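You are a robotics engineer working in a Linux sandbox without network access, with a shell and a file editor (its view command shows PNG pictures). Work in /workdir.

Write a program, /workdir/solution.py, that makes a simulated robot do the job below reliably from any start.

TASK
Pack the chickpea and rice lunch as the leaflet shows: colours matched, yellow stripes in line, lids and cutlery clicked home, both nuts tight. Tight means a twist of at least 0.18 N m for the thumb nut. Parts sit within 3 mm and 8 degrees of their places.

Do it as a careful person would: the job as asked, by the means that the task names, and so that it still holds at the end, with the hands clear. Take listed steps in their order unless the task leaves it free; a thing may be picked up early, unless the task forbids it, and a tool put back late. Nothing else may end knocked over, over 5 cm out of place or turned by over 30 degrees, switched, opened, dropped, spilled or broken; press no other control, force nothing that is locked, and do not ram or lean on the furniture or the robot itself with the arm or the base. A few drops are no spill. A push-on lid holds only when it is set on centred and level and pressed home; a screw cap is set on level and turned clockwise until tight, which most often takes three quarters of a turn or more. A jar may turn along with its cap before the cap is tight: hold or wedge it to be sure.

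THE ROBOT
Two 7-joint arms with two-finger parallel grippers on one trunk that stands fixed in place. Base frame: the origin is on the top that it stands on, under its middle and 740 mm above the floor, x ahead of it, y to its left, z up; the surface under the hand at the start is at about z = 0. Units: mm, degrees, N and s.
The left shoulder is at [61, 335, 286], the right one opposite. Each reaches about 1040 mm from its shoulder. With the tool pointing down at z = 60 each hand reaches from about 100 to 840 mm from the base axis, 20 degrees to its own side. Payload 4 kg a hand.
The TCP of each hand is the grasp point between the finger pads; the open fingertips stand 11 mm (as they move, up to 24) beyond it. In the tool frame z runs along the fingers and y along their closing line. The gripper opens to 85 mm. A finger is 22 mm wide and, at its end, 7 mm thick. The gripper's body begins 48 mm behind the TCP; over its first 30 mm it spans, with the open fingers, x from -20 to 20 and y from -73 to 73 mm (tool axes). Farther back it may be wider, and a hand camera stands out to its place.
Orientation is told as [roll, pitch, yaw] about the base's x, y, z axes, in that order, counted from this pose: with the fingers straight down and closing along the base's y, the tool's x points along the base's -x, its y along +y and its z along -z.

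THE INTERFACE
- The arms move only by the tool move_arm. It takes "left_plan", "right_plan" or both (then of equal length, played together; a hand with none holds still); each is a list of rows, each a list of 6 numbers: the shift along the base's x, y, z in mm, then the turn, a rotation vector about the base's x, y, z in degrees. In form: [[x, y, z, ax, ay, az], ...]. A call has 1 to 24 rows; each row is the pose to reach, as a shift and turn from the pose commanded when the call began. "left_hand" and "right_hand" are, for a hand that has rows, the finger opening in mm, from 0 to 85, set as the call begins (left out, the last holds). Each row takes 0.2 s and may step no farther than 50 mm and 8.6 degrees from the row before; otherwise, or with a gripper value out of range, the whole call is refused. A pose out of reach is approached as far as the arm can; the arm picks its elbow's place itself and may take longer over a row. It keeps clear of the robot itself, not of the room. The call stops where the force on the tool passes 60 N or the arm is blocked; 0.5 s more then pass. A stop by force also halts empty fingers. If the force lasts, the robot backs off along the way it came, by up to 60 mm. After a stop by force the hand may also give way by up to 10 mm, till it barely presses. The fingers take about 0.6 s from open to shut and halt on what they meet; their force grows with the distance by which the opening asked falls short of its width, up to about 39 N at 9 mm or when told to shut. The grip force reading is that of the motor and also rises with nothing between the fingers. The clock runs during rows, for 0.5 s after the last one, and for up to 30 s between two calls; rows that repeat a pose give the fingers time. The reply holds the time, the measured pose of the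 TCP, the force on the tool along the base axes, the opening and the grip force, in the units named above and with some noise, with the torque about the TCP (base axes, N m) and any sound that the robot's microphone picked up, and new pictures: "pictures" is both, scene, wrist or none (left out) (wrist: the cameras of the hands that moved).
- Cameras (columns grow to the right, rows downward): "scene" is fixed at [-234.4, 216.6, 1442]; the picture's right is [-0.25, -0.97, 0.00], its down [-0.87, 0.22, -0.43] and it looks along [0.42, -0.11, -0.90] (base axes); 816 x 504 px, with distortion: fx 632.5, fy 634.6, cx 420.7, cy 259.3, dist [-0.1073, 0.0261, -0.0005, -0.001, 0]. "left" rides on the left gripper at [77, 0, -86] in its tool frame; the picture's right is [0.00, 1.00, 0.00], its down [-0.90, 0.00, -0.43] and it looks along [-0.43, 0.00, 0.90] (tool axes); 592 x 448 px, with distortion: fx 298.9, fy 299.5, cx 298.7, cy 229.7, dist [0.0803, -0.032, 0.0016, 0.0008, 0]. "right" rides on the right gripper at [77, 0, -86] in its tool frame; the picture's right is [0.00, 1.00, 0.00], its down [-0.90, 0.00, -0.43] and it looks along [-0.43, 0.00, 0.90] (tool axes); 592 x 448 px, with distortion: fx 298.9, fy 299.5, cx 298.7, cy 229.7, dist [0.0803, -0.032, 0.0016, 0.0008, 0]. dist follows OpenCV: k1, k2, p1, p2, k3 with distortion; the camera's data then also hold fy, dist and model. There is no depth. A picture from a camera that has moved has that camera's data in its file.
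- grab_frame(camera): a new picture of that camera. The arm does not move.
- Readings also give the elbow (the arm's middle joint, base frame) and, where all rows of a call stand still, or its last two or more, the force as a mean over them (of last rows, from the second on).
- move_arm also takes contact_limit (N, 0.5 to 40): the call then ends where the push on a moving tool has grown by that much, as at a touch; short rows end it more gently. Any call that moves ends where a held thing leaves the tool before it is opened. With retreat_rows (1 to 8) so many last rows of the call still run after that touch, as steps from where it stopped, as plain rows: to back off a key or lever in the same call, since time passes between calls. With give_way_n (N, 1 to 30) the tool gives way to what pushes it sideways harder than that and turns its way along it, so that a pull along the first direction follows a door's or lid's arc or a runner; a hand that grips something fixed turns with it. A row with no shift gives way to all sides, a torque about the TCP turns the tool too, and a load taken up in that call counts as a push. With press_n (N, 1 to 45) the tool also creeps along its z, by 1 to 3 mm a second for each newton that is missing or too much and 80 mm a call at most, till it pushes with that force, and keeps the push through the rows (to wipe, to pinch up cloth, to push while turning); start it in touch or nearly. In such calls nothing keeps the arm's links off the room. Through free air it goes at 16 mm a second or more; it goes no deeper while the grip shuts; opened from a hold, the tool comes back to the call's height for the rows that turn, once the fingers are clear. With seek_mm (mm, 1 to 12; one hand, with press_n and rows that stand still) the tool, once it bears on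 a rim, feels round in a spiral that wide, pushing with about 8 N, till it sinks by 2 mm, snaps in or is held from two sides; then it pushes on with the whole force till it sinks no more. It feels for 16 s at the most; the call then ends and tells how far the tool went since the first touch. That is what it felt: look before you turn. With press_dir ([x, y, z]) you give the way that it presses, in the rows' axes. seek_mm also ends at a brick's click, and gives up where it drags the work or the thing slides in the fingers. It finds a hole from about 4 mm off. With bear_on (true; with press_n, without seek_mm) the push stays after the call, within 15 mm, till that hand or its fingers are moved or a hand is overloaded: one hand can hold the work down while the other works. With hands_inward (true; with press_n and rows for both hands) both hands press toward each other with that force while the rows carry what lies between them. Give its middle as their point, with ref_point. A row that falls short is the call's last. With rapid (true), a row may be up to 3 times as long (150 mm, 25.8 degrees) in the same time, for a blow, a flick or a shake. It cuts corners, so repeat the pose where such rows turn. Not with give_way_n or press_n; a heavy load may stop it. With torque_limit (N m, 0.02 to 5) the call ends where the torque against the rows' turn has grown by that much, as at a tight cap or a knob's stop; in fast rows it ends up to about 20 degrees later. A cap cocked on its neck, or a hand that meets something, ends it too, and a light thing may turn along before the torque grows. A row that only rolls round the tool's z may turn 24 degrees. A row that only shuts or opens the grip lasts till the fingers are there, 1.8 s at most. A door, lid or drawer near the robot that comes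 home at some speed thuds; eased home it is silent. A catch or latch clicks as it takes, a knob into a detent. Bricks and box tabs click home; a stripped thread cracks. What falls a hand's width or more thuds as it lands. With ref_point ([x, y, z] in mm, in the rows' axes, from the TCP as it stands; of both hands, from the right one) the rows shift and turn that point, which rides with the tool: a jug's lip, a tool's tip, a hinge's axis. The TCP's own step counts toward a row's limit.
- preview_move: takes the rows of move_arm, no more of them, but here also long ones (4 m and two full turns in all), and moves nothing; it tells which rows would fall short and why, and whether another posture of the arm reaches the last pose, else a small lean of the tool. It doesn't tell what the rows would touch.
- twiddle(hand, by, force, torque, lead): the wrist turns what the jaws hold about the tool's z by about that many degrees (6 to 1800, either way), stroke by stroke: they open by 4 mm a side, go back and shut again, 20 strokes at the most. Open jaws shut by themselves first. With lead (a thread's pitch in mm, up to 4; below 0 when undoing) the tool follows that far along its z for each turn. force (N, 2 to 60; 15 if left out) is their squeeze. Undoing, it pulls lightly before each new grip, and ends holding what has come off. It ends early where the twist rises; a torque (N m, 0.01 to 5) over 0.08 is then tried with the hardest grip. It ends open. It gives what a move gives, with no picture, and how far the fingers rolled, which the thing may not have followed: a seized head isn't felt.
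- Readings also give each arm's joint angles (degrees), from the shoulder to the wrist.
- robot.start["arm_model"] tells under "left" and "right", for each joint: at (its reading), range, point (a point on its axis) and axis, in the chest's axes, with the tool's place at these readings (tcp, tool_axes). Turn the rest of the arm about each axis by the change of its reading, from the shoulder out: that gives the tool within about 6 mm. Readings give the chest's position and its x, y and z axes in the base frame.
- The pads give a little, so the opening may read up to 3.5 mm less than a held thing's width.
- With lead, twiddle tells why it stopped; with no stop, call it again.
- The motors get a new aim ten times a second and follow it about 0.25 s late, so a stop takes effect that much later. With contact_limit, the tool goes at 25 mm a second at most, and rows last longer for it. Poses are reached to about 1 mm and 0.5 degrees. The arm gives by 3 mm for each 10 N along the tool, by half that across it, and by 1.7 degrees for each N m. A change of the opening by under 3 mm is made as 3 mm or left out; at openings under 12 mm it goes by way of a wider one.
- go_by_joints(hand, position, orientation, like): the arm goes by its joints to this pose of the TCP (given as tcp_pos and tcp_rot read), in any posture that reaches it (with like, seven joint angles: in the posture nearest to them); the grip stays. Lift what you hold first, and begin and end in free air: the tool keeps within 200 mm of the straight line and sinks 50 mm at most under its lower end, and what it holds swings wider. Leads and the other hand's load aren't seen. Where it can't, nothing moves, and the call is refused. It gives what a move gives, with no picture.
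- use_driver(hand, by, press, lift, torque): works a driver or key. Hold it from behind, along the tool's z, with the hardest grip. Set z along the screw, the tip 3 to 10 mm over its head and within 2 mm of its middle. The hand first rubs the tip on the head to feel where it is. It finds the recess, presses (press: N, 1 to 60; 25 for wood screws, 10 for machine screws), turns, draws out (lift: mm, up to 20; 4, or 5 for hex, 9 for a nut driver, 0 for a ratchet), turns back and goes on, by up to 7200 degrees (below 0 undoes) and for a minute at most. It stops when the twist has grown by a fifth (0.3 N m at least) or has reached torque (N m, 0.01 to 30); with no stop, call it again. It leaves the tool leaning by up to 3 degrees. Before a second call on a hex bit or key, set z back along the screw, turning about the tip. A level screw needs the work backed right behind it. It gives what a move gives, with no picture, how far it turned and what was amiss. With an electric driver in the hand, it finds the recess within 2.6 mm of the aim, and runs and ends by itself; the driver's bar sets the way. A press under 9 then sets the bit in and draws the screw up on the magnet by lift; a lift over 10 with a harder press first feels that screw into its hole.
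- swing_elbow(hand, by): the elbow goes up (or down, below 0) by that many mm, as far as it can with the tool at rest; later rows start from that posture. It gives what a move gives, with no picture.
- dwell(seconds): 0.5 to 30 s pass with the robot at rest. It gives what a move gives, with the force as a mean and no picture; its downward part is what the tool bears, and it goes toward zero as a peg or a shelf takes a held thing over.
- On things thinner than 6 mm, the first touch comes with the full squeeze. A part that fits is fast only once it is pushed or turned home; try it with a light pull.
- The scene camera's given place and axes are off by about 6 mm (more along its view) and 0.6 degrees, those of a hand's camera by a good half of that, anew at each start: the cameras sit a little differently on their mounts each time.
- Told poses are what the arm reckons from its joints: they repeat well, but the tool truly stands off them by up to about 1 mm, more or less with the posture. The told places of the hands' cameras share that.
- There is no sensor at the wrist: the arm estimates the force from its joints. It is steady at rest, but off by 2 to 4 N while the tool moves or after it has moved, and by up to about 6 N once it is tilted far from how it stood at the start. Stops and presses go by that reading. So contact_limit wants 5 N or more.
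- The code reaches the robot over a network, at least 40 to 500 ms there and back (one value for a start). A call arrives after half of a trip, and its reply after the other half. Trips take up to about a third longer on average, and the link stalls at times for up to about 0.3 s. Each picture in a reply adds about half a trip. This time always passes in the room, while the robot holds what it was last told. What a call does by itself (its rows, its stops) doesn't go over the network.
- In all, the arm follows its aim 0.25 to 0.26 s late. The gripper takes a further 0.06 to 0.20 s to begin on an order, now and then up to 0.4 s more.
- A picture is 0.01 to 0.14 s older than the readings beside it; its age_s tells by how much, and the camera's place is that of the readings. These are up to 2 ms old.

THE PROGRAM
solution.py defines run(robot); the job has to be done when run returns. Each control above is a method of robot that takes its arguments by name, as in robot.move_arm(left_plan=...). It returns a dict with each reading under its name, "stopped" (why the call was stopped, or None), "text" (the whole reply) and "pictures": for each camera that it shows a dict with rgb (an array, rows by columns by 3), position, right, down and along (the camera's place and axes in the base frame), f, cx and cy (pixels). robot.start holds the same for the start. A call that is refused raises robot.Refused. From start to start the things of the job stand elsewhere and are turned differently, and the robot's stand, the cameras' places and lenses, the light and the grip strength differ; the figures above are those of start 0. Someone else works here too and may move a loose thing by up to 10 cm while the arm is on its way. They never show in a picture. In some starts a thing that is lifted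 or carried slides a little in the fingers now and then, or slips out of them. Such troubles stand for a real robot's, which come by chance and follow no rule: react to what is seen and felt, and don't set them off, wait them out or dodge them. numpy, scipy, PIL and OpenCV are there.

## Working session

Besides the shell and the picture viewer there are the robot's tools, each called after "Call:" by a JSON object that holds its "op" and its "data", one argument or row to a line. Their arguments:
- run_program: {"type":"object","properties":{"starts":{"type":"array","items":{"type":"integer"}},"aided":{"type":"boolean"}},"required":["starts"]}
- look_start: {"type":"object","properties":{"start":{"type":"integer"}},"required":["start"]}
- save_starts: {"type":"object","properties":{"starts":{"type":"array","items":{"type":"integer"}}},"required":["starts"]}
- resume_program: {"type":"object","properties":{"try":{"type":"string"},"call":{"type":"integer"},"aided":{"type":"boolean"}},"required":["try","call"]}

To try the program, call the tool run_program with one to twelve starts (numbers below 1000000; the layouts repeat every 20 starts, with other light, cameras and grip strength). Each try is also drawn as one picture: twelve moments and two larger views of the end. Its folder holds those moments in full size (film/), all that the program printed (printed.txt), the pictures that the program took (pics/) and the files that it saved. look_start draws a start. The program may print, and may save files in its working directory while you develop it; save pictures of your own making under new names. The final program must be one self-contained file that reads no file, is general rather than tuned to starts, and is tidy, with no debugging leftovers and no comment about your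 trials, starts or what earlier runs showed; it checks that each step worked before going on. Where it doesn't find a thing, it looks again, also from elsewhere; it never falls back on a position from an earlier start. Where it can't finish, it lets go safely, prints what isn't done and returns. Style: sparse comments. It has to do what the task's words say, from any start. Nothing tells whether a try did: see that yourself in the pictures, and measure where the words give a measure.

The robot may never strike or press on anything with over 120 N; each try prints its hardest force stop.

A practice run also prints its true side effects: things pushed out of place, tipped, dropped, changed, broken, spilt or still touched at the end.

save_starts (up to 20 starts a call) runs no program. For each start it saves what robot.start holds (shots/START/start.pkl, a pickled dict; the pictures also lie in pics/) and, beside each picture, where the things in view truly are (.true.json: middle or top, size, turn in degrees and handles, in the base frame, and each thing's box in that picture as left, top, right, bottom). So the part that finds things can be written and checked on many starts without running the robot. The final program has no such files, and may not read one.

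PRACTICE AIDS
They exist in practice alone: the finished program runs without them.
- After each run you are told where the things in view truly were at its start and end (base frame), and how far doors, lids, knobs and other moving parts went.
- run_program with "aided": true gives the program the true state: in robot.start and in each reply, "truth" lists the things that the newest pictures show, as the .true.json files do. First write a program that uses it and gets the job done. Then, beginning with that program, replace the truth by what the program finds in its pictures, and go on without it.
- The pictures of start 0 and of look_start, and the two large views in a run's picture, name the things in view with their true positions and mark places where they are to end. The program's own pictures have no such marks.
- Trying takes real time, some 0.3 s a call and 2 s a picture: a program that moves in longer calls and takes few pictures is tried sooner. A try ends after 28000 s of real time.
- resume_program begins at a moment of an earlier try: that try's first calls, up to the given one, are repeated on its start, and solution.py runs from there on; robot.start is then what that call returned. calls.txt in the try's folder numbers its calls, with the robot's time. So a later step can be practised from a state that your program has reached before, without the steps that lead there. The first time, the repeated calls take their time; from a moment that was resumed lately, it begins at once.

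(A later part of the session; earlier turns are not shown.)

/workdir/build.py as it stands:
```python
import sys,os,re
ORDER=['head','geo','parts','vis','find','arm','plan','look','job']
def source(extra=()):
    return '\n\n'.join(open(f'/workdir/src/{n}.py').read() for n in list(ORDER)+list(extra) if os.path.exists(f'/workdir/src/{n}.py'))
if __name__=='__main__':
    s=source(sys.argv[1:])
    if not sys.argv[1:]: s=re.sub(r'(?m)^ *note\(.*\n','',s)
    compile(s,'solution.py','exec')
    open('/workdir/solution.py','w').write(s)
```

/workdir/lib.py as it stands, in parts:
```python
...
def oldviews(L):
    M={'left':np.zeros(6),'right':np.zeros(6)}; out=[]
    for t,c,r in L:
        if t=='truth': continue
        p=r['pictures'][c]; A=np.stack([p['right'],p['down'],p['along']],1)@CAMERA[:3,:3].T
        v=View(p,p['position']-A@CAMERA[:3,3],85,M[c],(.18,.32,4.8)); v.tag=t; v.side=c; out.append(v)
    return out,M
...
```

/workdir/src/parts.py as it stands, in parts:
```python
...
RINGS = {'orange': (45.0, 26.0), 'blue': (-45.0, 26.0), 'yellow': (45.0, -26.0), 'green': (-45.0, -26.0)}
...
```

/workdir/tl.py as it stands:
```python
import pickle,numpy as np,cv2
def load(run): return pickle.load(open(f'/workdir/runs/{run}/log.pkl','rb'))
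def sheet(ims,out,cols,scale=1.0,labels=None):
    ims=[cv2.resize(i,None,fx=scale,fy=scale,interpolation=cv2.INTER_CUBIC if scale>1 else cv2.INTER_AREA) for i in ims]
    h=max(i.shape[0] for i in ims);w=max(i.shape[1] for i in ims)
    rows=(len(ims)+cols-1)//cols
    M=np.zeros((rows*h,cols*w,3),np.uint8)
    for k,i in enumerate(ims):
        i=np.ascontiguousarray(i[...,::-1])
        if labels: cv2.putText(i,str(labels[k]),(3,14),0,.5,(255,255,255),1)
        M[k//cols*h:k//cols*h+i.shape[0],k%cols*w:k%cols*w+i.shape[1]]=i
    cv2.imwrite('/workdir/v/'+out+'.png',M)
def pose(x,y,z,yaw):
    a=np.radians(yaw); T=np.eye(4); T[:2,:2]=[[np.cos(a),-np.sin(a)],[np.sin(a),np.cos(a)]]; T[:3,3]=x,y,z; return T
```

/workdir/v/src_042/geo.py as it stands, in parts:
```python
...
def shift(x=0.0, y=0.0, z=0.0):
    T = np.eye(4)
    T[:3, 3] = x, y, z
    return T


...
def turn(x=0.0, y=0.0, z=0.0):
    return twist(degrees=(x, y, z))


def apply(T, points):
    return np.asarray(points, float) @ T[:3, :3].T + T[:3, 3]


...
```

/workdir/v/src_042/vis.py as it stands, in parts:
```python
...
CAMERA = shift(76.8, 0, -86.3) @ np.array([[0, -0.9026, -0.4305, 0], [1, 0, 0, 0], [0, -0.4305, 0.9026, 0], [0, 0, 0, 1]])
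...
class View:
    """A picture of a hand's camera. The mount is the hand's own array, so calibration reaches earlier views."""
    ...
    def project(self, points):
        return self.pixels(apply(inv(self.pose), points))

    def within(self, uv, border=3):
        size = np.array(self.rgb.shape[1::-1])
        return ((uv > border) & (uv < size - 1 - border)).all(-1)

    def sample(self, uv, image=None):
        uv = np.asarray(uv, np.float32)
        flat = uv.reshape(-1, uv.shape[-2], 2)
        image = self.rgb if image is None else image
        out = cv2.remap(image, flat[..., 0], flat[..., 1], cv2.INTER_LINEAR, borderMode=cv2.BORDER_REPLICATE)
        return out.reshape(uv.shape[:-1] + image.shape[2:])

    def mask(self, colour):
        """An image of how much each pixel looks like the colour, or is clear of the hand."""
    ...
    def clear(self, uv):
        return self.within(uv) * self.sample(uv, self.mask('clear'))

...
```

Call:
{"op": "run_program", "data": {
  "starts": [139,146,138,140,130,135,129,144,133]
}}

```text
start 139: the program ran to its end; ended at 1326 s after 704 calls; force stops 0; side effects: none; picture: runs/042_start139/film.png
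truly, at the start (base frame, mm): deep lunch tier middle [468.0, 100.0, 70.0], turned -90.0 degrees; rice tub middle [341.0, 503.0, 29.0], turned -136.0 degrees; chickpea tub middle [172.0, 501.0, 28.0], turned -162.0 degrees; shallow lunch tier middle [540.0, 391.0, 28.0], turned 46.0 degrees; cilantro pot middle [192.0, -48.0, 21.0], turned -46.0 degrees; lemon pot middle [261.0, -196.0, 21.0], turned 137.0 degrees; yogurt pot middle [181.0, -170.0, 20.0], turned 1.0 degrees; chili pot middle [344.0, -286.0, 21.0], turned 130.0 degrees; lunch box cover middle [473.0, -200.0, 24.0], turned -90.0 degrees; rice tub lid middle [304.0, 187.0, 12.0], turned 168.0 degrees; chickpea tub lid middle [179.0, 184.0, 11.0], turned 3.0 degrees; green pot cap middle [180.0, -394.0, 6.0], turned 94.0 degrees; yellow pot cap middle [270.0, -276.0, 12.0], turned 55.0 degrees; blue pot cap middle [293.0, -70.0, 12.0], turned 115.0 degrees; orange pot cap middle [331.0, -203.0, 12.0], turned 95.0 degrees; lunch spoon middle [210.0, 52.0, 12.0], turned 19.0 degrees
truly, at the end (base frame, mm): deep lunch tier middle [469.0, 100.0, 70.0], turned -90.0 degrees; shallow lunch tier middle [470.0, 99.0, 90.0], turned -90.0 degrees; lunch box cover middle [470.0, 99.0, 130.0], turned -90.0 degrees; lunch spoon middle [434.0, 100.0, 123.0], turned -90.0 degrees; lunch fork middle [506.0, 100.0, 123.0], turned -90.0 degrees; thumb nut middle [469.0, 206.0, 127.0], turned -180.0 degrees; thumb nut middle [470.0, -6.0, 127.0], turned 173.0 degrees; address label middle [220.0, -692.0, 75.0], turned -90.0 degrees; label feeder middle [246.0, -693.0, 38.0], turned -90.0 degrees; brown carton left top flap middle [205.0, -907.0, 9.0], turned to 0.0 degrees (shut 90.0, open 0.0); chickpea carton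 middle [48.0, -742.0, 21.0], turned 0.0 degrees; leaflet middle [-150.0, 773.0, 363.0], turned 180.0 degrees; brown carton front top flap middle [209.0, -943.0, 2.0], turned to 0.0 degrees (shut 90.0, open 0.0); brown carton left wall middle [115.0, -907.0, 9.0], turned to 2.0 degrees (shut 90.0, open 0.0); rice box middle [48.0, -643.0, 20.0], turned 3.0 degrees; brown carton middle [115.0, -943.0, 2.0], turned -90.0 degrees
truly, parts that move: brown carton left top flap turns from 90 (shut) to 0 (open) degrees: 0 at the start, 0 to 0 on the way, 0 at the end; brown carton front top flap turns from 90 (shut) to 0 (open) degrees: 0 at the start, 0 to 0 on the way, 0 at the end; brown carton left wall turns from 90 (shut) to 0 (open) degrees: 2 at the start, 2 to 2 on the way, 2 at the end
the red lid is not between the fingers; trying again
The lunch is packed.

start 146: the program ran to its end; ended at 1690 s after 855 calls; force stops 0; side effects: none; picture: runs/042_start146/film.png
truly, at the start (base frame, mm): deep lunch tier middle [415.0, 217.0, 70.0], turned -90.0 degrees; chickpea tub middle [249.0, 518.0, 29.0], turned -88.0 degrees; shallow lunch tier middle [463.0, 485.0, 28.0], turned 19.0 degrees; cilantro pot middle [152.0, -253.0, 15.0], turned -8.0 degrees; lemon pot middle [147.0, 2.0, 21.0], turned 77.0 degrees; yogurt pot middle [288.0, -73.0, 21.0], turned -11.0 degrees; chili pot middle [280.0, -15.0, 21.0], turned -90.0 degrees; lunch box cover middle [414.0, -83.0, 24.0], turned -90.0 degrees; rice tub lid middle [248.0, 343.0, 12.0], turned -92.0 degrees; chickpea tub lid middle [248.0, 431.0, 12.0], turned -92.0 degrees; green pot cap middle [216.0, -13.0, 12.0], turned -125.0 degrees; yellow pot cap middle [137.0,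 -158.0, 12.0], turned 69.0 degrees; blue pot cap middle [141.0, 212.0, 12.0], turned 166.0 degrees; orange pot cap middle [256.0, 92.0, 12.0], turned 22.0 degrees; lunch spoon middle [196.0, 199.0, 12.0], turned -90.0 degrees; lunch fork middle [256.0, 199.0, 12.0], turned -90.0 degrees
truly, at the end (base frame, mm): deep lunch tier middle [415.0, 218.0, 70.0], turned -91.0 degrees; shallow lunch tier middle [416.0, 218.0, 90.0], turned -91.0 degrees; lunch box cover middle [416.0, 218.0, 130.0], turned -91.0 degrees; lunch spoon middle [380.0, 219.0, 123.0], turned -91.0 degrees; lunch fork middle [452.0, 218.0, 123.0], turned -91.0 degrees; thumb nut middle [414.0, 112.0, 127.0], turned 165.0 degrees; thumb nut middle [417.0, 324.0, 127.0], turned -97.0 degrees; leaflet middle [419.0, -878.0, 133.0], turned -90.0 degrees; address label middle [170.0, -542.0, 75.0], turned -90.0 degrees; brown carton left top flap middle [155.0, -757.0, 9.0], turned to 0.0 degrees (shut 90.0, open 0.0); brown carton front top flap middle [159.0, -793.0, 2.0], turned to 0.0 degrees (shut 90.0, open 0.0); label feeder middle [196.0, -543.0, 38.0], turned -90.0 degrees; brown carton left wall middle [65.0, -757.0, 9.0], turned to 2.0 degrees (shut 90.0, open 0.0); brown carton middle [65.0, -793.0, 2.0], turned -90.0 degrees; brown carton back top flap middle [159.0, -962.0, 12.0], turned to 0.0 degrees (shut 90.0, open 0.0)
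truly, parts that move: brown carton left top flap turns from 90 (shut) to 0 (open) degrees: 0 at the start, 0 to 0 on the way, 0 at the end; brown carton front top flap turns from 90 (shut) to 0 (open) degrees: 0 at the start, 0 to 0 on the way, 0 at the end; brown carton left wall turns from 90 (shut) to 0 (open) degrees: 2 at the start, 2 to 2 on the way, 2 at the end; brown carton back top flap turns from 90 (shut) to 0 (open) degrees: 0 at the start, 0 to 0 on the way, 0 at the end
the red tub is not where it was; trying again
the cover does not go into its place; trying again
The lunch is packed.

start 138: the program ran to its end; ended at 1381 s after 733 calls; force stops 0; side effects: none; picture: runs/042_start138/film.png
truly, at the start (base frame, mm): deep lunch tier middle [473.0, 160.0, 70.0], turned -90.0 degrees; rice tub middle [240.0, 617.0, 27.0], turned 60.0 degrees; chickpea tub middle [305.0, 460.0, 29.0], turned -88.0 degrees; shallow lunch tier middle [522.0, 476.0, 28.0], turned -38.0 degrees; cilantro pot middle [194.0, 35.0, 21.0], turned 165.0 degrees; lemon pot middle [380.0, 53.0, 21.0], turned -174.0 degrees; yogurt pot middle [210.0, -305.0, 15.0], turned -145.0 degrees; chili pot middle [175.0, -71.0, 18.0], turned -108.0 degrees; lunch box cover middle [475.0, -140.0, 24.0], turned -90.0 degrees; rice tub lid middle [325.0, 289.0, 12.0], turned 70.0 degrees; chickpea tub lid middle [179.0, 337.0, 11.0], turned 64.0 degrees; green pot cap middle [257.0, 30.0, 12.0], turned -99.0 degrees; yellow pot cap middle [295.0, -296.0, 9.0], turned 168.0 degrees; blue pot cap middle [181.0, 152.0, 10.0], turned -130.0 degrees; orange pot cap middle [370.0, -192.0, 12.0], turned 80.0 degrees; lunch spoon middle [255.0, 141.0, 12.0],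 turned -90.0 degrees
truly, at the end (base frame, mm): deep lunch tier middle [474.0, 162.0, 70.0], turned -91.0 degrees; shallow lunch tier middle [474.0, 161.0, 90.0], turned -91.0 degrees; lunch box cover middle [474.0, 161.0, 130.0], turned -91.0 degrees; lunch spoon middle [438.0, 163.0, 123.0], turned -91.0 degrees; lunch fork middle [510.0, 162.0, 123.0], turned -91.0 degrees; thumb nut middle [475.0, 267.0, 127.0], turned 70.0 degrees; thumb nut middle [473.0, 56.0, 127.0], turned -108.0 degrees; address label middle [220.0, -592.0, 75.0], turned -90.0 degrees; label feeder middle [246.0, -593.0, 38.0], turned -90.0 degrees; brown carton left top flap middle [205.0, -807.0, 9.0], turned to 0.0 degrees (shut 90.0, open 0.0); brown carton front top flap middle [209.0, -843.0, 2.0], turned to 0.0 degrees (shut 90.0, open 0.0); leaflet middle [469.0, -928.0, 133.0], turned -90.0 degrees; brown carton left wall middle [115.0, -807.0, 9.0], turned to 2.0 degrees (shut 90.0, open 0.0); chickpea carton middle [48.0, -643.0, 21.0], turned 0.0 degrees; leaflet middle [-150.0, 873.0, 363.0], turned 180.0 degrees; brown carton left bottom flap middle [25.0, -807.0, 9.0], turned to 0.0 degrees (shut 90.0, open 0.0)
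truly, parts that move: brown carton left top flap turns from 90 (shut) to 0 (open) degrees: 0 at the start, 0 to 0 on the way, 0 at the end; brown carton front top flap turns from 90 (shut) to 0 (open) degrees: 0 at the start, 0 to 0 on the way, 0 at the end; brown carton left wall turns from 90 (shut) to 0 (open) degrees: 2 at the start, 2 to 2 on the way, 2 at the end; brown carton left bottom flap turns from 90 (shut) to 0 (open) degrees: 0 at the start, 0 to 0 on the way, 0 at the end
the right arm cannot get there; trying again
the orange cap is not between the fingers; trying again
The lunch is packed.

start 140: the program ran to its end; ended at 1393 s after 712 calls; force stops 0; side effects: none; picture: runs/042_start140/film.png
truly, at the start (base frame, mm): deep lunch tier middle [473.0, 60.0, 70.0], turned -90.0 degrees; rice tub middle [333.0, 495.0, 29.0], turned -30.0 degrees; chickpea tub middle [536.0, 249.0, 29.0], turned 96.0 degrees; shallow lunch tier middle [535.0, 394.0, 28.0], turned -166.0 degrees; cilantro pot middle [380.0, -239.0, 21.0], turned 98.0 degrees; lemon pot middle [321.0, -27.0, 21.0], turned 116.0 degrees; yogurt pot middle [369.0, -338.0, 21.0], turned -103.0 degrees; chili pot middle [375.0, 99.0, 21.0], turned 12.0 degrees; lunch box cover middle [475.0, -240.0, 24.0], turned -90.0 degrees; rice tub lid middle [202.0, 119.0, 12.0], turned 46.0 degrees; chickpea tub lid middle [218.0, 320.0, 12.0], turned -121.0 degrees; green pot cap middle [276.0, -160.0, 12.0], turned 37.0 degrees; yellow pot cap middle [178.0, -234.0, 10.0], turned 119.0 degrees; blue pot cap middle [281.0, -397.0, 9.0], turned 151.0 degrees; orange pot cap middle [183.0, -133.0, 10.0], turned -23.0 degrees; lunch spoon middle [210.0, -7.0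, 12.0], turned 165.0 degrees
truly, at the end (base frame, mm): deep lunch tier middle [473.0, 62.0, 70.0], turned -91.0 degrees; shallow lunch tier middle [474.0, 63.0, 90.0], turned -91.0 degrees; lunch box cover middle [473.0, 63.0, 130.0], turned -90.0 degrees; lunch spoon middle [437.0, 64.0, 123.0], turned -90.0 degrees; lunch fork middle [509.0, 63.0, 123.0], turned -90.0 degrees; thumb nut middle [472.0, -44.0, 127.0], turned 106.0 degrees; thumb nut middle [474.0, 168.0, 127.0], turned 102.0 degrees; address label middle [220.0, -692.0, 75.0], turned -90.0 degrees; label feeder middle [246.0, -693.0, 38.0], turned -90.0 degrees; brown carton left top flap middle [205.0, -907.0, 9.0], turned to 0.0 degrees (shut 90.0, open 0.0); chickpea carton middle [48.0, -742.0, 21.0], turned 0.0 degrees; leaflet middle [-150.0, 773.0, 363.0], turned 180.0 degrees; brown carton front top flap middle [209.0, -943.0, 2.0], turned to 0.0 degrees (shut 90.0, open 0.0); brown carton left wall middle [115.0, -907.0, 9.0], turned to 2.0 degrees (shut 90.0, open 0.0); rice box middle [48.0, -643.0, 20.0], turned 3.0 degrees; brown carton middle [115.0, -943.0, 2.0], turned -90.0 degrees
truly, parts that move: brown carton left top flap turns from 90 (shut) to 0 (open) degrees: 0 at the start, 0 to 0 on the way, 0 at the end; brown carton front top flap turns from 90 (shut) to 0 (open) degrees: 0 at the start, 0 to 0 on the way, 0 at the end; brown carton left wall turns from 90 (shut) to 0 (open) degrees: 2 at the start, 2 to 2 on the way, 2 at the end
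The lunch is packed.

start 130: the program ran to its end; ended at 1435 s after 720 calls; force stops 0; side effects: none; picture: runs/042_start130/film.png
truly, at the start (base frame, mm): deep lunch tier middle [472.0, 160.0, 70.0], turned 89.0 degrees; rice tub middle [253.0, 676.0, 27.0], turned 117.0 degrees; chickpea tub middle [200.0, 470.0, 29.0], turned -113.0 degrees; shallow lunch tier middle [544.0, 392.0, 28.0], turned 19.0 degrees; cilantro pot middle [177.0, 79.0, 19.0], turned 30.0 degrees; lemon pot middle [336.0, 40.0, 21.0], turned -74.0 degrees; yogurt pot middle [342.0, -235.0, 20.0], turned -136.0 degrees; chili pot middle [262.0, -254.0, 15.0], turned -107.0 degrees; lunch box cover middle [475.0, -90.0, 24.0], turned -90.0 degrees; rice tub lid middle [305.0, 335.0, 12.0], turned -92.0 degrees; chickpea tub lid middle [350.0, 433.0, 12.0], turned -179.0 degrees; green pot cap middle [344.0, -104.0, 12.0], turned -83.0 degrees; yellow pot cap middle [187.0, -191.0, 11.0], turned 132.0 degrees; blue pot cap middle [382.0, -22.0, 12.0], turned 180.0 degrees; orange pot cap middle [225.0, -100.0, 12.0], turned -179.0 degrees; lunch spoon middle [221.0, 196.0, 12.0], turned 35.0 degrees
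truly, at the end (base frame, mm): deep lunch tier middle [473.0, 161.0, 70.0], turned 89.0 degrees; shallow lunch tier middle [472.0, 161.0, 90.0], turned 89.0 degrees; lunch box cover middle [472.0, 161.0, 130.0], turned 89.0 degrees; lunch spoon middle [508.0, 159.0, 123.0], turned 89.0 degrees; lunch fork middle [436.0, 161.0, 123.0], turned 89.0 degrees; thumb nut middle [475.0, 267.0, 127.0], turned -147.0 degrees; thumb nut middle [470.0, 55.0, 127.0], turned 156.0 degrees; address label middle [220.0, -542.0, 75.0], turned -90.0 degrees; brown carton left top flap middle [205.0, -757.0, 9.0], turned to 0.0 degrees (shut 90.0, open 0.0); leaflet middle [469.0, -878.0, 133.0], turned -90.0 degrees; brown carton front top flap middle [209.0, -793.0, 2.0], turned to 0.0 degrees (shut 90.0, open 0.0); brown carton left wall middle [115.0, -757.0, 9.0], turned to 2.0 degrees (shut 90.0, open 0.0); label feeder middle [246.0, -543.0, 38.0], turned -90.0 degrees; brown carton back top flap middle [209.0, -962.0, 12.0], turned to 0.0 degrees (shut 90.0, open 0.0); brown carton left bottom flap middle [25.0, -757.0, 9.0], turned to 0.0 degrees (shut 90.0, open 0.0); chickpea carton middle [48.0, -592.0, 21.0], turned 0.0 degrees
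truly, parts that move: brown carton left top flap turns from 90 (shut) to 0 (open) degrees: 0 at the start, 0 to 0 on the way, 0 at the end; brown carton front top flap turns from 90 (shut) to 0 (open) degrees: 0 at the start, 0 to 0 on the way, 0 at the end; brown carton left wall turns from 90 (shut) to 0 (open) degrees: 2 at the start, 2 to 2 on the way, 2 at the end; brown carton back top flap turns from 90 (shut) to 0 (open) degrees: 0 at the start, 0 to 0 on the way, 0 at the end; brown carton left bottom flap turns from 90 (shut) to 0 (open) degrees: 0 at the start, 0 to 0 on the way, 0 at the end
The lunch is packed.

start 135: the program ran to its end; ended at 1472 s after 707 calls; force stops 0; side effects: none; picture: runs/042_start135/film.png
truly, at the start (base frame, mm): deep lunch tier middle [473.0, 60.0, 70.0], turned -90.0 degrees; rice tub middle [355.0, 444.0, 29.0], turned -164.0 degrees; chickpea tub middle [186.0, 138.0, 29.0], turned -170.0 degrees; shallow lunch tier middle [475.0, 360.0, 28.0], turned -90.0 degrees; cilantro pot middle [373.0, -270.0, 21.0], turned 8.0 degrees; lemon pot middle [292.0, -390.0, 19.0], turned -171.0 degrees; yogurt pot middle [368.0, -370.0, 21.0], turned -150.0 degrees; chili pot middle [194.0, -394.0, 18.0], turned 97.0 degrees; lunch box cover middle [475.0, -240.0, 24.0], turned -90.0 degrees; rice tub lid middle [338.0, 176.0, 12.0], turned -70.0 degrees; chickpea tub lid middle [305.0, 273.0, 12.0], turned -92.0 degrees; green pot cap middle [193.0, -76.0, 12.0], turned -87.0 degrees; yellow pot cap middle [175.0, -260.0, 9.0], turned 5.0 degrees; blue pot cap middle [268.0, -160.0, 12.0], turned -125.0 degrees; orange pot cap middle [186.0, -183.0, 11.0], turned 109.0 degrees; lunch spoon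 middle [319.0, 20.0, 12.0], turned 173.0 degrees
truly, at the end (base frame, mm): deep lunch tier middle [474.0, 59.0, 70.0], turned -90.0 degrees; shallow lunch tier middle [474.0, 59.0, 90.0], turned -90.0 degrees; lunch box cover middle [474.0, 59.0, 130.0], turned -90.0 degrees; lunch spoon middle [438.0, 59.0, 123.0], turned -90.0 degrees; lunch fork middle [510.0, 59.0, 123.0], turned -90.0 degrees; thumb nut middle [474.0, -47.0, 127.0], turned 161.0 degrees; thumb nut middle [474.0, 165.0, 127.0], turned -34.0 degrees; address label middle [220.0, -692.0, 75.0], turned -90.0 degrees; label feeder middle [246.0, -693.0, 38.0], turned -90.0 degrees; brown carton left top flap middle [205.0, -907.0, 9.0], turned to 0.0 degrees (shut 90.0, open 0.0); leaflet middle [-150.0, 773.0, 363.0], turned 180.0 degrees; chickpea carton middle [48.0, -742.0, 21.0], turned 0.0 degrees; brown carton front top flap middle [209.0, -943.0, 2.0], turned to 0.0 degrees (shut 90.0, open 0.0); brown carton left wall middle [115.0, -907.0, 9.0], turned to 2.0 degrees (shut 90.0, open 0.0); rice box middle [48.0, -643.0, 20.0], turned 3.0 degrees; brown carton middle [115.0, -943.0, 2.0], turned -90.0 degrees
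truly, parts that move: brown carton left top flap turns from 90 (shut) to 0 (open) degrees: 0 at the start, 0 to 0 on the way, 0 at the end; brown carton front top flap turns from 90 (shut) to 0 (open) degrees: 0 at the start, 0 to 0 on the way, 0 at the end; brown carton left wall turns from 90 (shut) to 0 (open) degrees: 2 at the start, 2 to 2 on the way, 2 at the end
The lunch is packed.

start 129: the program ran to its end; ended at 1368 s after 726 calls; force stops 0; side effects: none; picture: runs/042_start129/film.png
truly, at the start (base frame, mm): deep lunch tier middle [473.0, 160.0, 70.0], turned -90.0 degrees; rice tub middle [328.0, 626.0, 27.0], turned 136.0 degrees; chickpea tub middle [182.0, 305.0, 28.0], turned 51.0 degrees; shallow lunch tier middle [520.0, 456.0, 28.0], turned 167.0 degrees; cilantro pot middle [323.0, -178.0, 21.0], turned -177.0 degrees; lemon pot middle [377.0, 0.0, 21.0], turned 160.0 degrees; yogurt pot middle [343.0, -253.0, 21.0], turned -26.0 degrees; chili pot middle [178.0, -158.0, 19.0], turned 138.0 degrees; lunch box cover middle [475.0, -140.0, 24.0], turned -90.0 degrees; rice tub lid middle [305.0, 285.0, 12.0], turned -92.0 degrees; chickpea tub lid middle [252.0, 482.0, 12.0], turned -102.0 degrees; green pot cap middle [183.0, 66.0, 10.0], turned -103.0 degrees; yellow pot cap middle [240.0, -254.0, 12.0], turned 104.0 degrees; blue pot cap middle [179.0, -15.0, 10.0], turned 27.0 degrees; orange pot cap middle [330.0, -66.0, 12.0], turned -169.0 degrees; lunch spoon middle [253.0, 108.0, 12.0], turned 78.0 degrees
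truly, at the end (base frame, mm): deep lunch tier middle [475.0, 160.0, 70.0], turned -90.0 degrees; shallow lunch tier middle [476.0, 159.0, 90.0], turned -90.0 degrees; lunch box cover middle [475.0, 159.0, 130.0], turned -90.0 degrees; lunch spoon middle [439.0, 160.0, 123.0], turned -90.0 degrees; lunch fork middle [511.0, 159.0, 123.0], turned -90.0 degrees; thumb nut middle [475.0, 54.0, 127.0], turned 121.0 degrees; thumb nut middle [476.0, 266.0, 127.0], turned -62.0 degrees; address label middle [220.0, -592.0, 75.0], turned -90.0 degrees; label feeder middle [246.0, -593.0, 38.0], turned -90.0 degrees; brown carton left top flap middle [205.0, -807.0, 9.0], turned to 0.0 degrees (shut 90.0, open 0.0); brown carton front top flap middle [209.0, -843.0, 2.0], turned to 0.0 degrees (shut 90.0, open 0.0); leaflet middle [469.0, -928.0, 133.0], turned -90.0 degrees; brown carton left wall middle [115.0, -807.0, 9.0], turned to 2.0 degrees (shut 90.0, open 0.0); chickpea carton middle [48.0, -643.0, 21.0], turned 0.0 degrees; brown carton left bottom flap middle [25.0, -807.0, 9.0], turned to 0.0 degrees (shut 90.0, open 0.0)
truly, parts that move: brown carton left top flap turns from 90 (shut) to 0 (open) degrees: 0 at the start, 0 to 0 on the way, 0 at the end; brown carton front top flap turns from 90 (shut) to 0 (open) degrees: 0 at the start, 0 to 0 on the way, 0 at the end; brown carton left wall turns from 90 (shut) to 0 (open) degrees: 2 at the start, 2 to 2 on the way, 2 at the end; brown carton left bottom flap turns from 90 (shut) to 0 (open) degrees: 0 at the start, 0 to 0 on the way, 0 at the end
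the white tub slipped out of the fingers; trying again
the red tub slipped out of the fingers; trying again
The lunch is packed.

start 144: the program ran to its end; ended at 1511 s after 778 calls; force stops 0; side effects: none; picture: runs/042_start144/film.png
truly, at the start (base frame, mm): deep lunch tier middle [464.0, 151.0, 70.0], turned -89.0 degrees; rice tub middle [300.0, 574.0, 29.0], turned 36.0 degrees; chickpea tub middle [351.0, 459.0, 29.0], turned 86.0 degrees; shallow lunch tier middle [497.0, 420.0, 28.0], turned -101.0 degrees; cilantro pot middle [344.0, -186.0, 21.0], turned 10.0 degrees; lemon pot middle [389.0, -39.0, 21.0], turned -71.0 degrees; yogurt pot middle [335.0, -103.0, 21.0], turned 116.0 degrees; chili pot middle [192.0, -18.0, 21.0], turned -4.0 degrees; lunch box cover middle [466.0, -212.0, 24.0], turned -97.0 degrees; rice tub lid middle [187.0, 306.0, 12.0], turned -35.0 degrees; chickpea tub lid middle [327.0, 327.0, 12.0], turned -129.0 degrees; green pot cap middle [182.0, -171.0, 11.0], turned -45.0 degrees; yellow pot cap middle [276.0, -302.0, 10.0], turned 75.0 degrees; blue pot cap middle [254.0, -86.0, 12.0], turned -89.0 degrees; orange pot cap middle [180.0, 54.0, 11.0], turned 70.0 degrees; lunch spoon middle [213.0, 155.0, 12.0], turned -31.0 degrees
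truly, at the end (base frame, mm): deep lunch tier middle [463.0, 152.0, 70.0], turned -89.0 degrees; shallow lunch tier middle [464.0, 153.0, 90.0], turned -89.0 degrees; lunch box cover middle [463.0, 152.0, 130.0], turned -89.0 degrees; lunch spoon middle [427.0, 153.0, 123.0], turned -89.0 degrees; lunch fork middle [499.0, 154.0, 123.0], turned -89.0 degrees; thumb nut middle [461.0, 258.0, 127.0], turned 102.0 degrees; thumb nut middle [465.0, 47.0, 127.0], turned -101.0 degrees; address label middle [220.0, -592.0, 75.0], turned -90.0 degrees; label feeder middle [246.0, -593.0, 38.0], turned -90.0 degrees; brown carton left top flap middle [205.0, -807.0, 9.0], turned to 0.0 degrees (shut 90.0, open 0.0); brown carton front top flap middle [209.0, -843.0, 2.0], turned to 0.0 degrees (shut 90.0, open 0.0); leaflet middle [469.0, -928.0, 133.0], turned -90.0 degrees; brown carton left wall middle [115.0, -807.0, 9.0], turned to 2.0 degrees (shut 90.0, open 0.0); chickpea carton middle [48.0, -643.0, 21.0], turned 0.0 degrees; leaflet middle [-150.0, 873.0, 363.0], turned 180.0 degrees; brown carton left bottom flap middle [25.0, -807.0, 9.0], turned to 0.0 degrees (shut 90.0, open 0.0)
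truly, parts that move: brown carton left top flap turns from 90 (shut) to 0 (open) degrees: 0 at the start, 0 to 0 on the way, 0 at the end; brown carton front top flap turns from 90 (shut) to 0 (open) degrees: 0 at the start, 0 to 0 on the way, 0 at the end; brown carton left wall turns from 90 (shut) to 0 (open) degrees: 2 at the start, 2 to 2 on the way, 2 at the end; brown carton left bottom flap turns from 90 (shut) to 0 (open) degrees: 0 at the start, 0 to 0 on the way, 0 at the end
the cover slipped out of the fingers; trying again
The lunch is packed.

start 133: the program ran to its end; ended at 1426 s after 697 calls; force stops 0; side effects: none; picture: runs/042_start133/film.png
truly, at the start (base frame, mm): deep lunch tier middle [473.0, 160.0, 70.0], turned -90.0 degrees; rice tub middle [328.0, 602.0, 29.0], turned 53.0 degrees; chickpea tub middle [305.0, 460.0, 29.0], turned -88.0 degrees; shallow lunch tier middle [547.0, 458.0, 28.0], turned 7.0 degrees; cilantro pot middle [281.0, 34.0, 21.0], turned 36.0 degrees; lemon pot middle [343.0, -148.0, 21.0], turned -58.0 degrees; yogurt pot middle [173.0, -190.0, 18.0], turned -143.0 degrees; chili pot middle [375.0, -69.0, 21.0], turned -136.0 degrees; lunch box cover middle [475.0, -140.0, 24.0], turned -90.0 degrees; rice tub lid middle [179.0, 227.0, 11.0], turned -87.0 degrees; chickpea tub lid middle [305.0, 373.0, 12.0], turned -92.0 degrees; green pot cap middle [192.0, -64.0, 12.0], turned 47.0 degrees; yellow pot cap middle [463.0, -304.0, 6.0], turned -7.0 degrees; blue pot cap middle [313.0, -297.0, 9.0], turned -103.0 degrees; orange pot cap middle [231.0, -267.0, 12.0], turned -21.0 degrees; lunch spoon middle [182.0, 58.0, 9.0], turned -93.0 degrees
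truly, at the end (base frame, mm): deep lunch tier middle [473.0, 160.0, 70.0], turned -91.0 degrees; shallow lunch tier middle [474.0, 159.0, 90.0], turned -91.0 degrees; lunch box cover middle [473.0, 159.0, 130.0], turned -91.0 degrees; lunch spoon middle [437.0, 161.0, 123.0], turned -91.0 degrees; lunch fork middle [509.0, 159.0, 123.0], turned -91.0 degrees; thumb nut middle [474.0, 266.0, 127.0], turned -153.0 degrees; thumb nut middle [471.0, 54.0, 127.0], turned -99.0 degrees; address label middle [220.0, -592.0, 75.0], turned -90.0 degrees; label feeder middle [246.0, -593.0, 38.0], turned -90.0 degrees; brown carton left top flap middle [205.0, -807.0, 9.0], turned to 0.0 degrees (shut 90.0, open 0.0); brown carton front top flap middle [209.0, -843.0, 2.0], turned to 0.0 degrees (shut 90.0, open 0.0); leaflet middle [469.0, -928.0, 133.0], turned -90.0 degrees; brown carton left wall middle [115.0, -807.0, 9.0], turned to 2.0 degrees (shut 90.0, open 0.0); chickpea carton middle [48.0, -643.0, 21.0], turned 0.0 degrees; brown carton left bottom flap middle [25.0, -807.0, 9.0], turned to 0.0 degrees (shut 90.0, open 0.0)
truly, parts that move: brown carton left top flap turns from 90 (shut) to 0 (open) degrees: 0 at the start, 0 to 0 on the way, 0 at the end; brown carton front top flap turns from 90 (shut) to 0 (open) degrees: 0 at the start, 0 to 0 on the way, 0 at the end; brown carton left wall turns from 90 (shut) to 0 (open) degrees: 2 at the start, 2 to 2 on the way, 2 at the end; brown carton left bottom flap turns from 90 (shut) to 0 (open) degrees: 0 at the start, 0 to 0 on the way, 0 at the end
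The lunch is packed.
```

View /workdir/runs/042_start129/film.png

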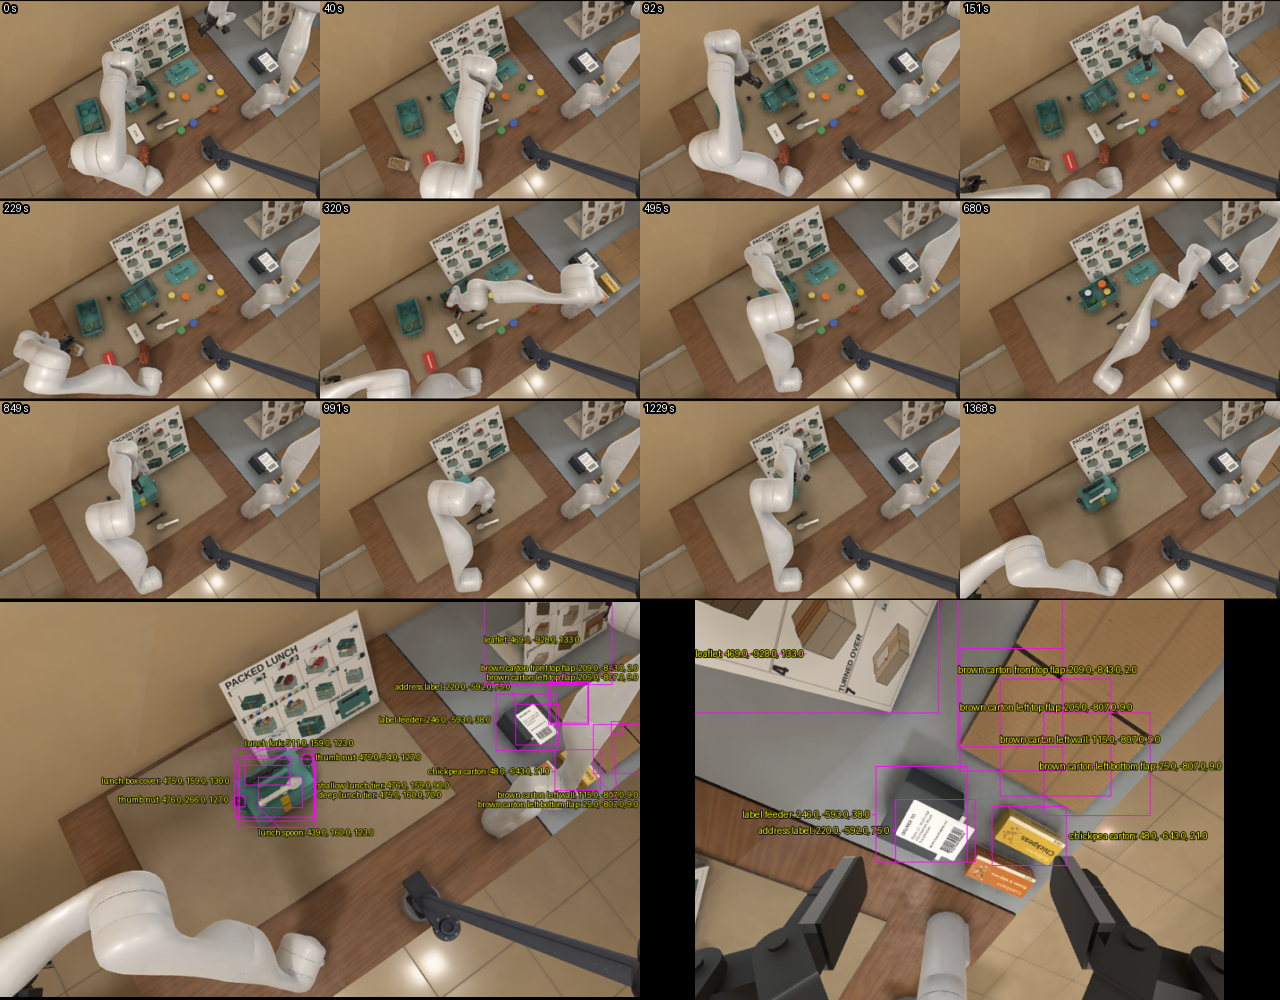

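```bash
cd /workdir; ls runs/042_start129 runs/042_start129/film; ls runs/042_start129/pics | wc -l; ls runs/042_start129/pics | head -5; head -5 runs/042_start129/calls.txt | cut -c1-250; grep -n -i "snap\|click\|thud\|crack" runs/042_start129/calls.txt | cut -c1-200 | head -20
```

```text
runs/042_start129:
calls.txt
film
film.png
pics
printed.txt
solution.py

runs/042_start129/film:
00_0s.png
01_40s.png
02_92s.png
03_151s.png
04_229s.png
05_320s.png
06_495s.png
07_680s.png
08_849s.png
09_991s.png
10_1229s.png
11_1368s.png
350
000_left.json
000_left.png
000_right.json
000_right.png
000_scene.json
1 1.0 s move_arm
2 5.0 s go_by_joints
3 10.4 s move_arm
4 12.0 s move_arm
5 13.4 s move_arm
```

```bash
cd /workdir && export OMP_NUM_THREADS=1 OPENBLAS_NUM_THREADS=1 && cat runs/042_start129/pics/$(ls runs/042_start129/pics | grep json | sed -n 20p) | head -c 600; echo; cat > t56.py <<'E'
"""top views of the hidden layers: t56.py RUN start:x:y:yaw ..."""
import sys,glob,json,cv2,numpy as np
from lib import *
run=sys.argv[1]; ims=[]
for a in sys.argv[2:]:
    st,x,y,yaw=a.split(':'); D=shift(float(x),float(y),0)@turn(z=float(yaw))
    V=[]
    for f in sorted(glob.glob(f'runs/{run}_start{st}/pics/*.json')):
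        if 'scene' in f: continue
        p=json.load(open(f))
        if 'position' not in p or np.hypot(p['position'][0]-float(x),p['position'][1]-float(y))>190: continue
        p['rgb']=cv2.imread(f[:-4]+'png')[...,::-1]
        A=np.stack([p['right'],p['down'],p['along']],1)@CAMERA[:3,:3].T
        V.append(View(p,np.array(p['position'])-A@CAMERA[:3,3],85,np.zeros(6),(.18,.32,4.8)))
    gx,gy=np.meshgrid(np.arange(-130,130,.8),np.arange(80,-80,-.8))
    def top(v,z): 
        uv=v.project(apply(D,np.stack([gx,gy,0*gx+z],-1))); return v.sample(uv)*v.within(uv)[...,None]
    def share(v,c,px,py,z,r):
        P=apply(D,[(px+i,py+j,z) for i in np.linspace(-r,r,7) for j in np.linspace(-r,r,7)]); uv=v.project(P)[None]
        return float((v.sample(uv,v.mask(c))*v.clear(uv)).mean())
    s1=[min(share(v,'red',42,30,60,14),share(v,'red',42,-30,60,14),share(v,'white',-42,30,60,14)+.2,share(v,'white',-42,-30,60,14)+.2) for v in V]
    s2=[min(share(v,c,*at,106,11) for c,at in RINGS.items()) for v in V]
    pick=lambda s:[v for v,k in zip(V,s) if k>0.9*max(s)][-1]
    last=V[-1]
    row=[top(pick(s1),60),top(pick(s2),106),top(last,124)]
    im=np.ascontiguousarray(np.hstack(row).astype(np.uint8)); cv2.putText(im,st,(4,18),0,.6,(255,255,0),2); ims.append(im)
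if len(ims)%2: ims.append(0*ims[0])
cv2.imwrite('v/a.png',np.vstack([np.hstack(ims[k:k+2]) for k in range(0,len(ims),2)])[...,::-1])
E
python3 t56.py 042 139:469:100:-90 146:415:218:-91 138:474:162:-91 140:473:62:-91 130:473:161:89 135:474:59:-90 129:475:160:-90 144:463:152:-89 133:473:160:-91
```

```text
{"position": [514.9, 176.8, 416.8], "right": [0.8655, -0.5009, -0.0021], "down": [-0.4509, -0.7808, 0.4325], "along": [-0.2183, -0.3733, -0.9017], "f": 298.9, "cx": 298.7, "cy": 229.7, "fy": 299.5, "dist": [0.0803, -0.032, 0.0016, 0.0008, 0], "model": "radial", "age_s": 0.035}
```

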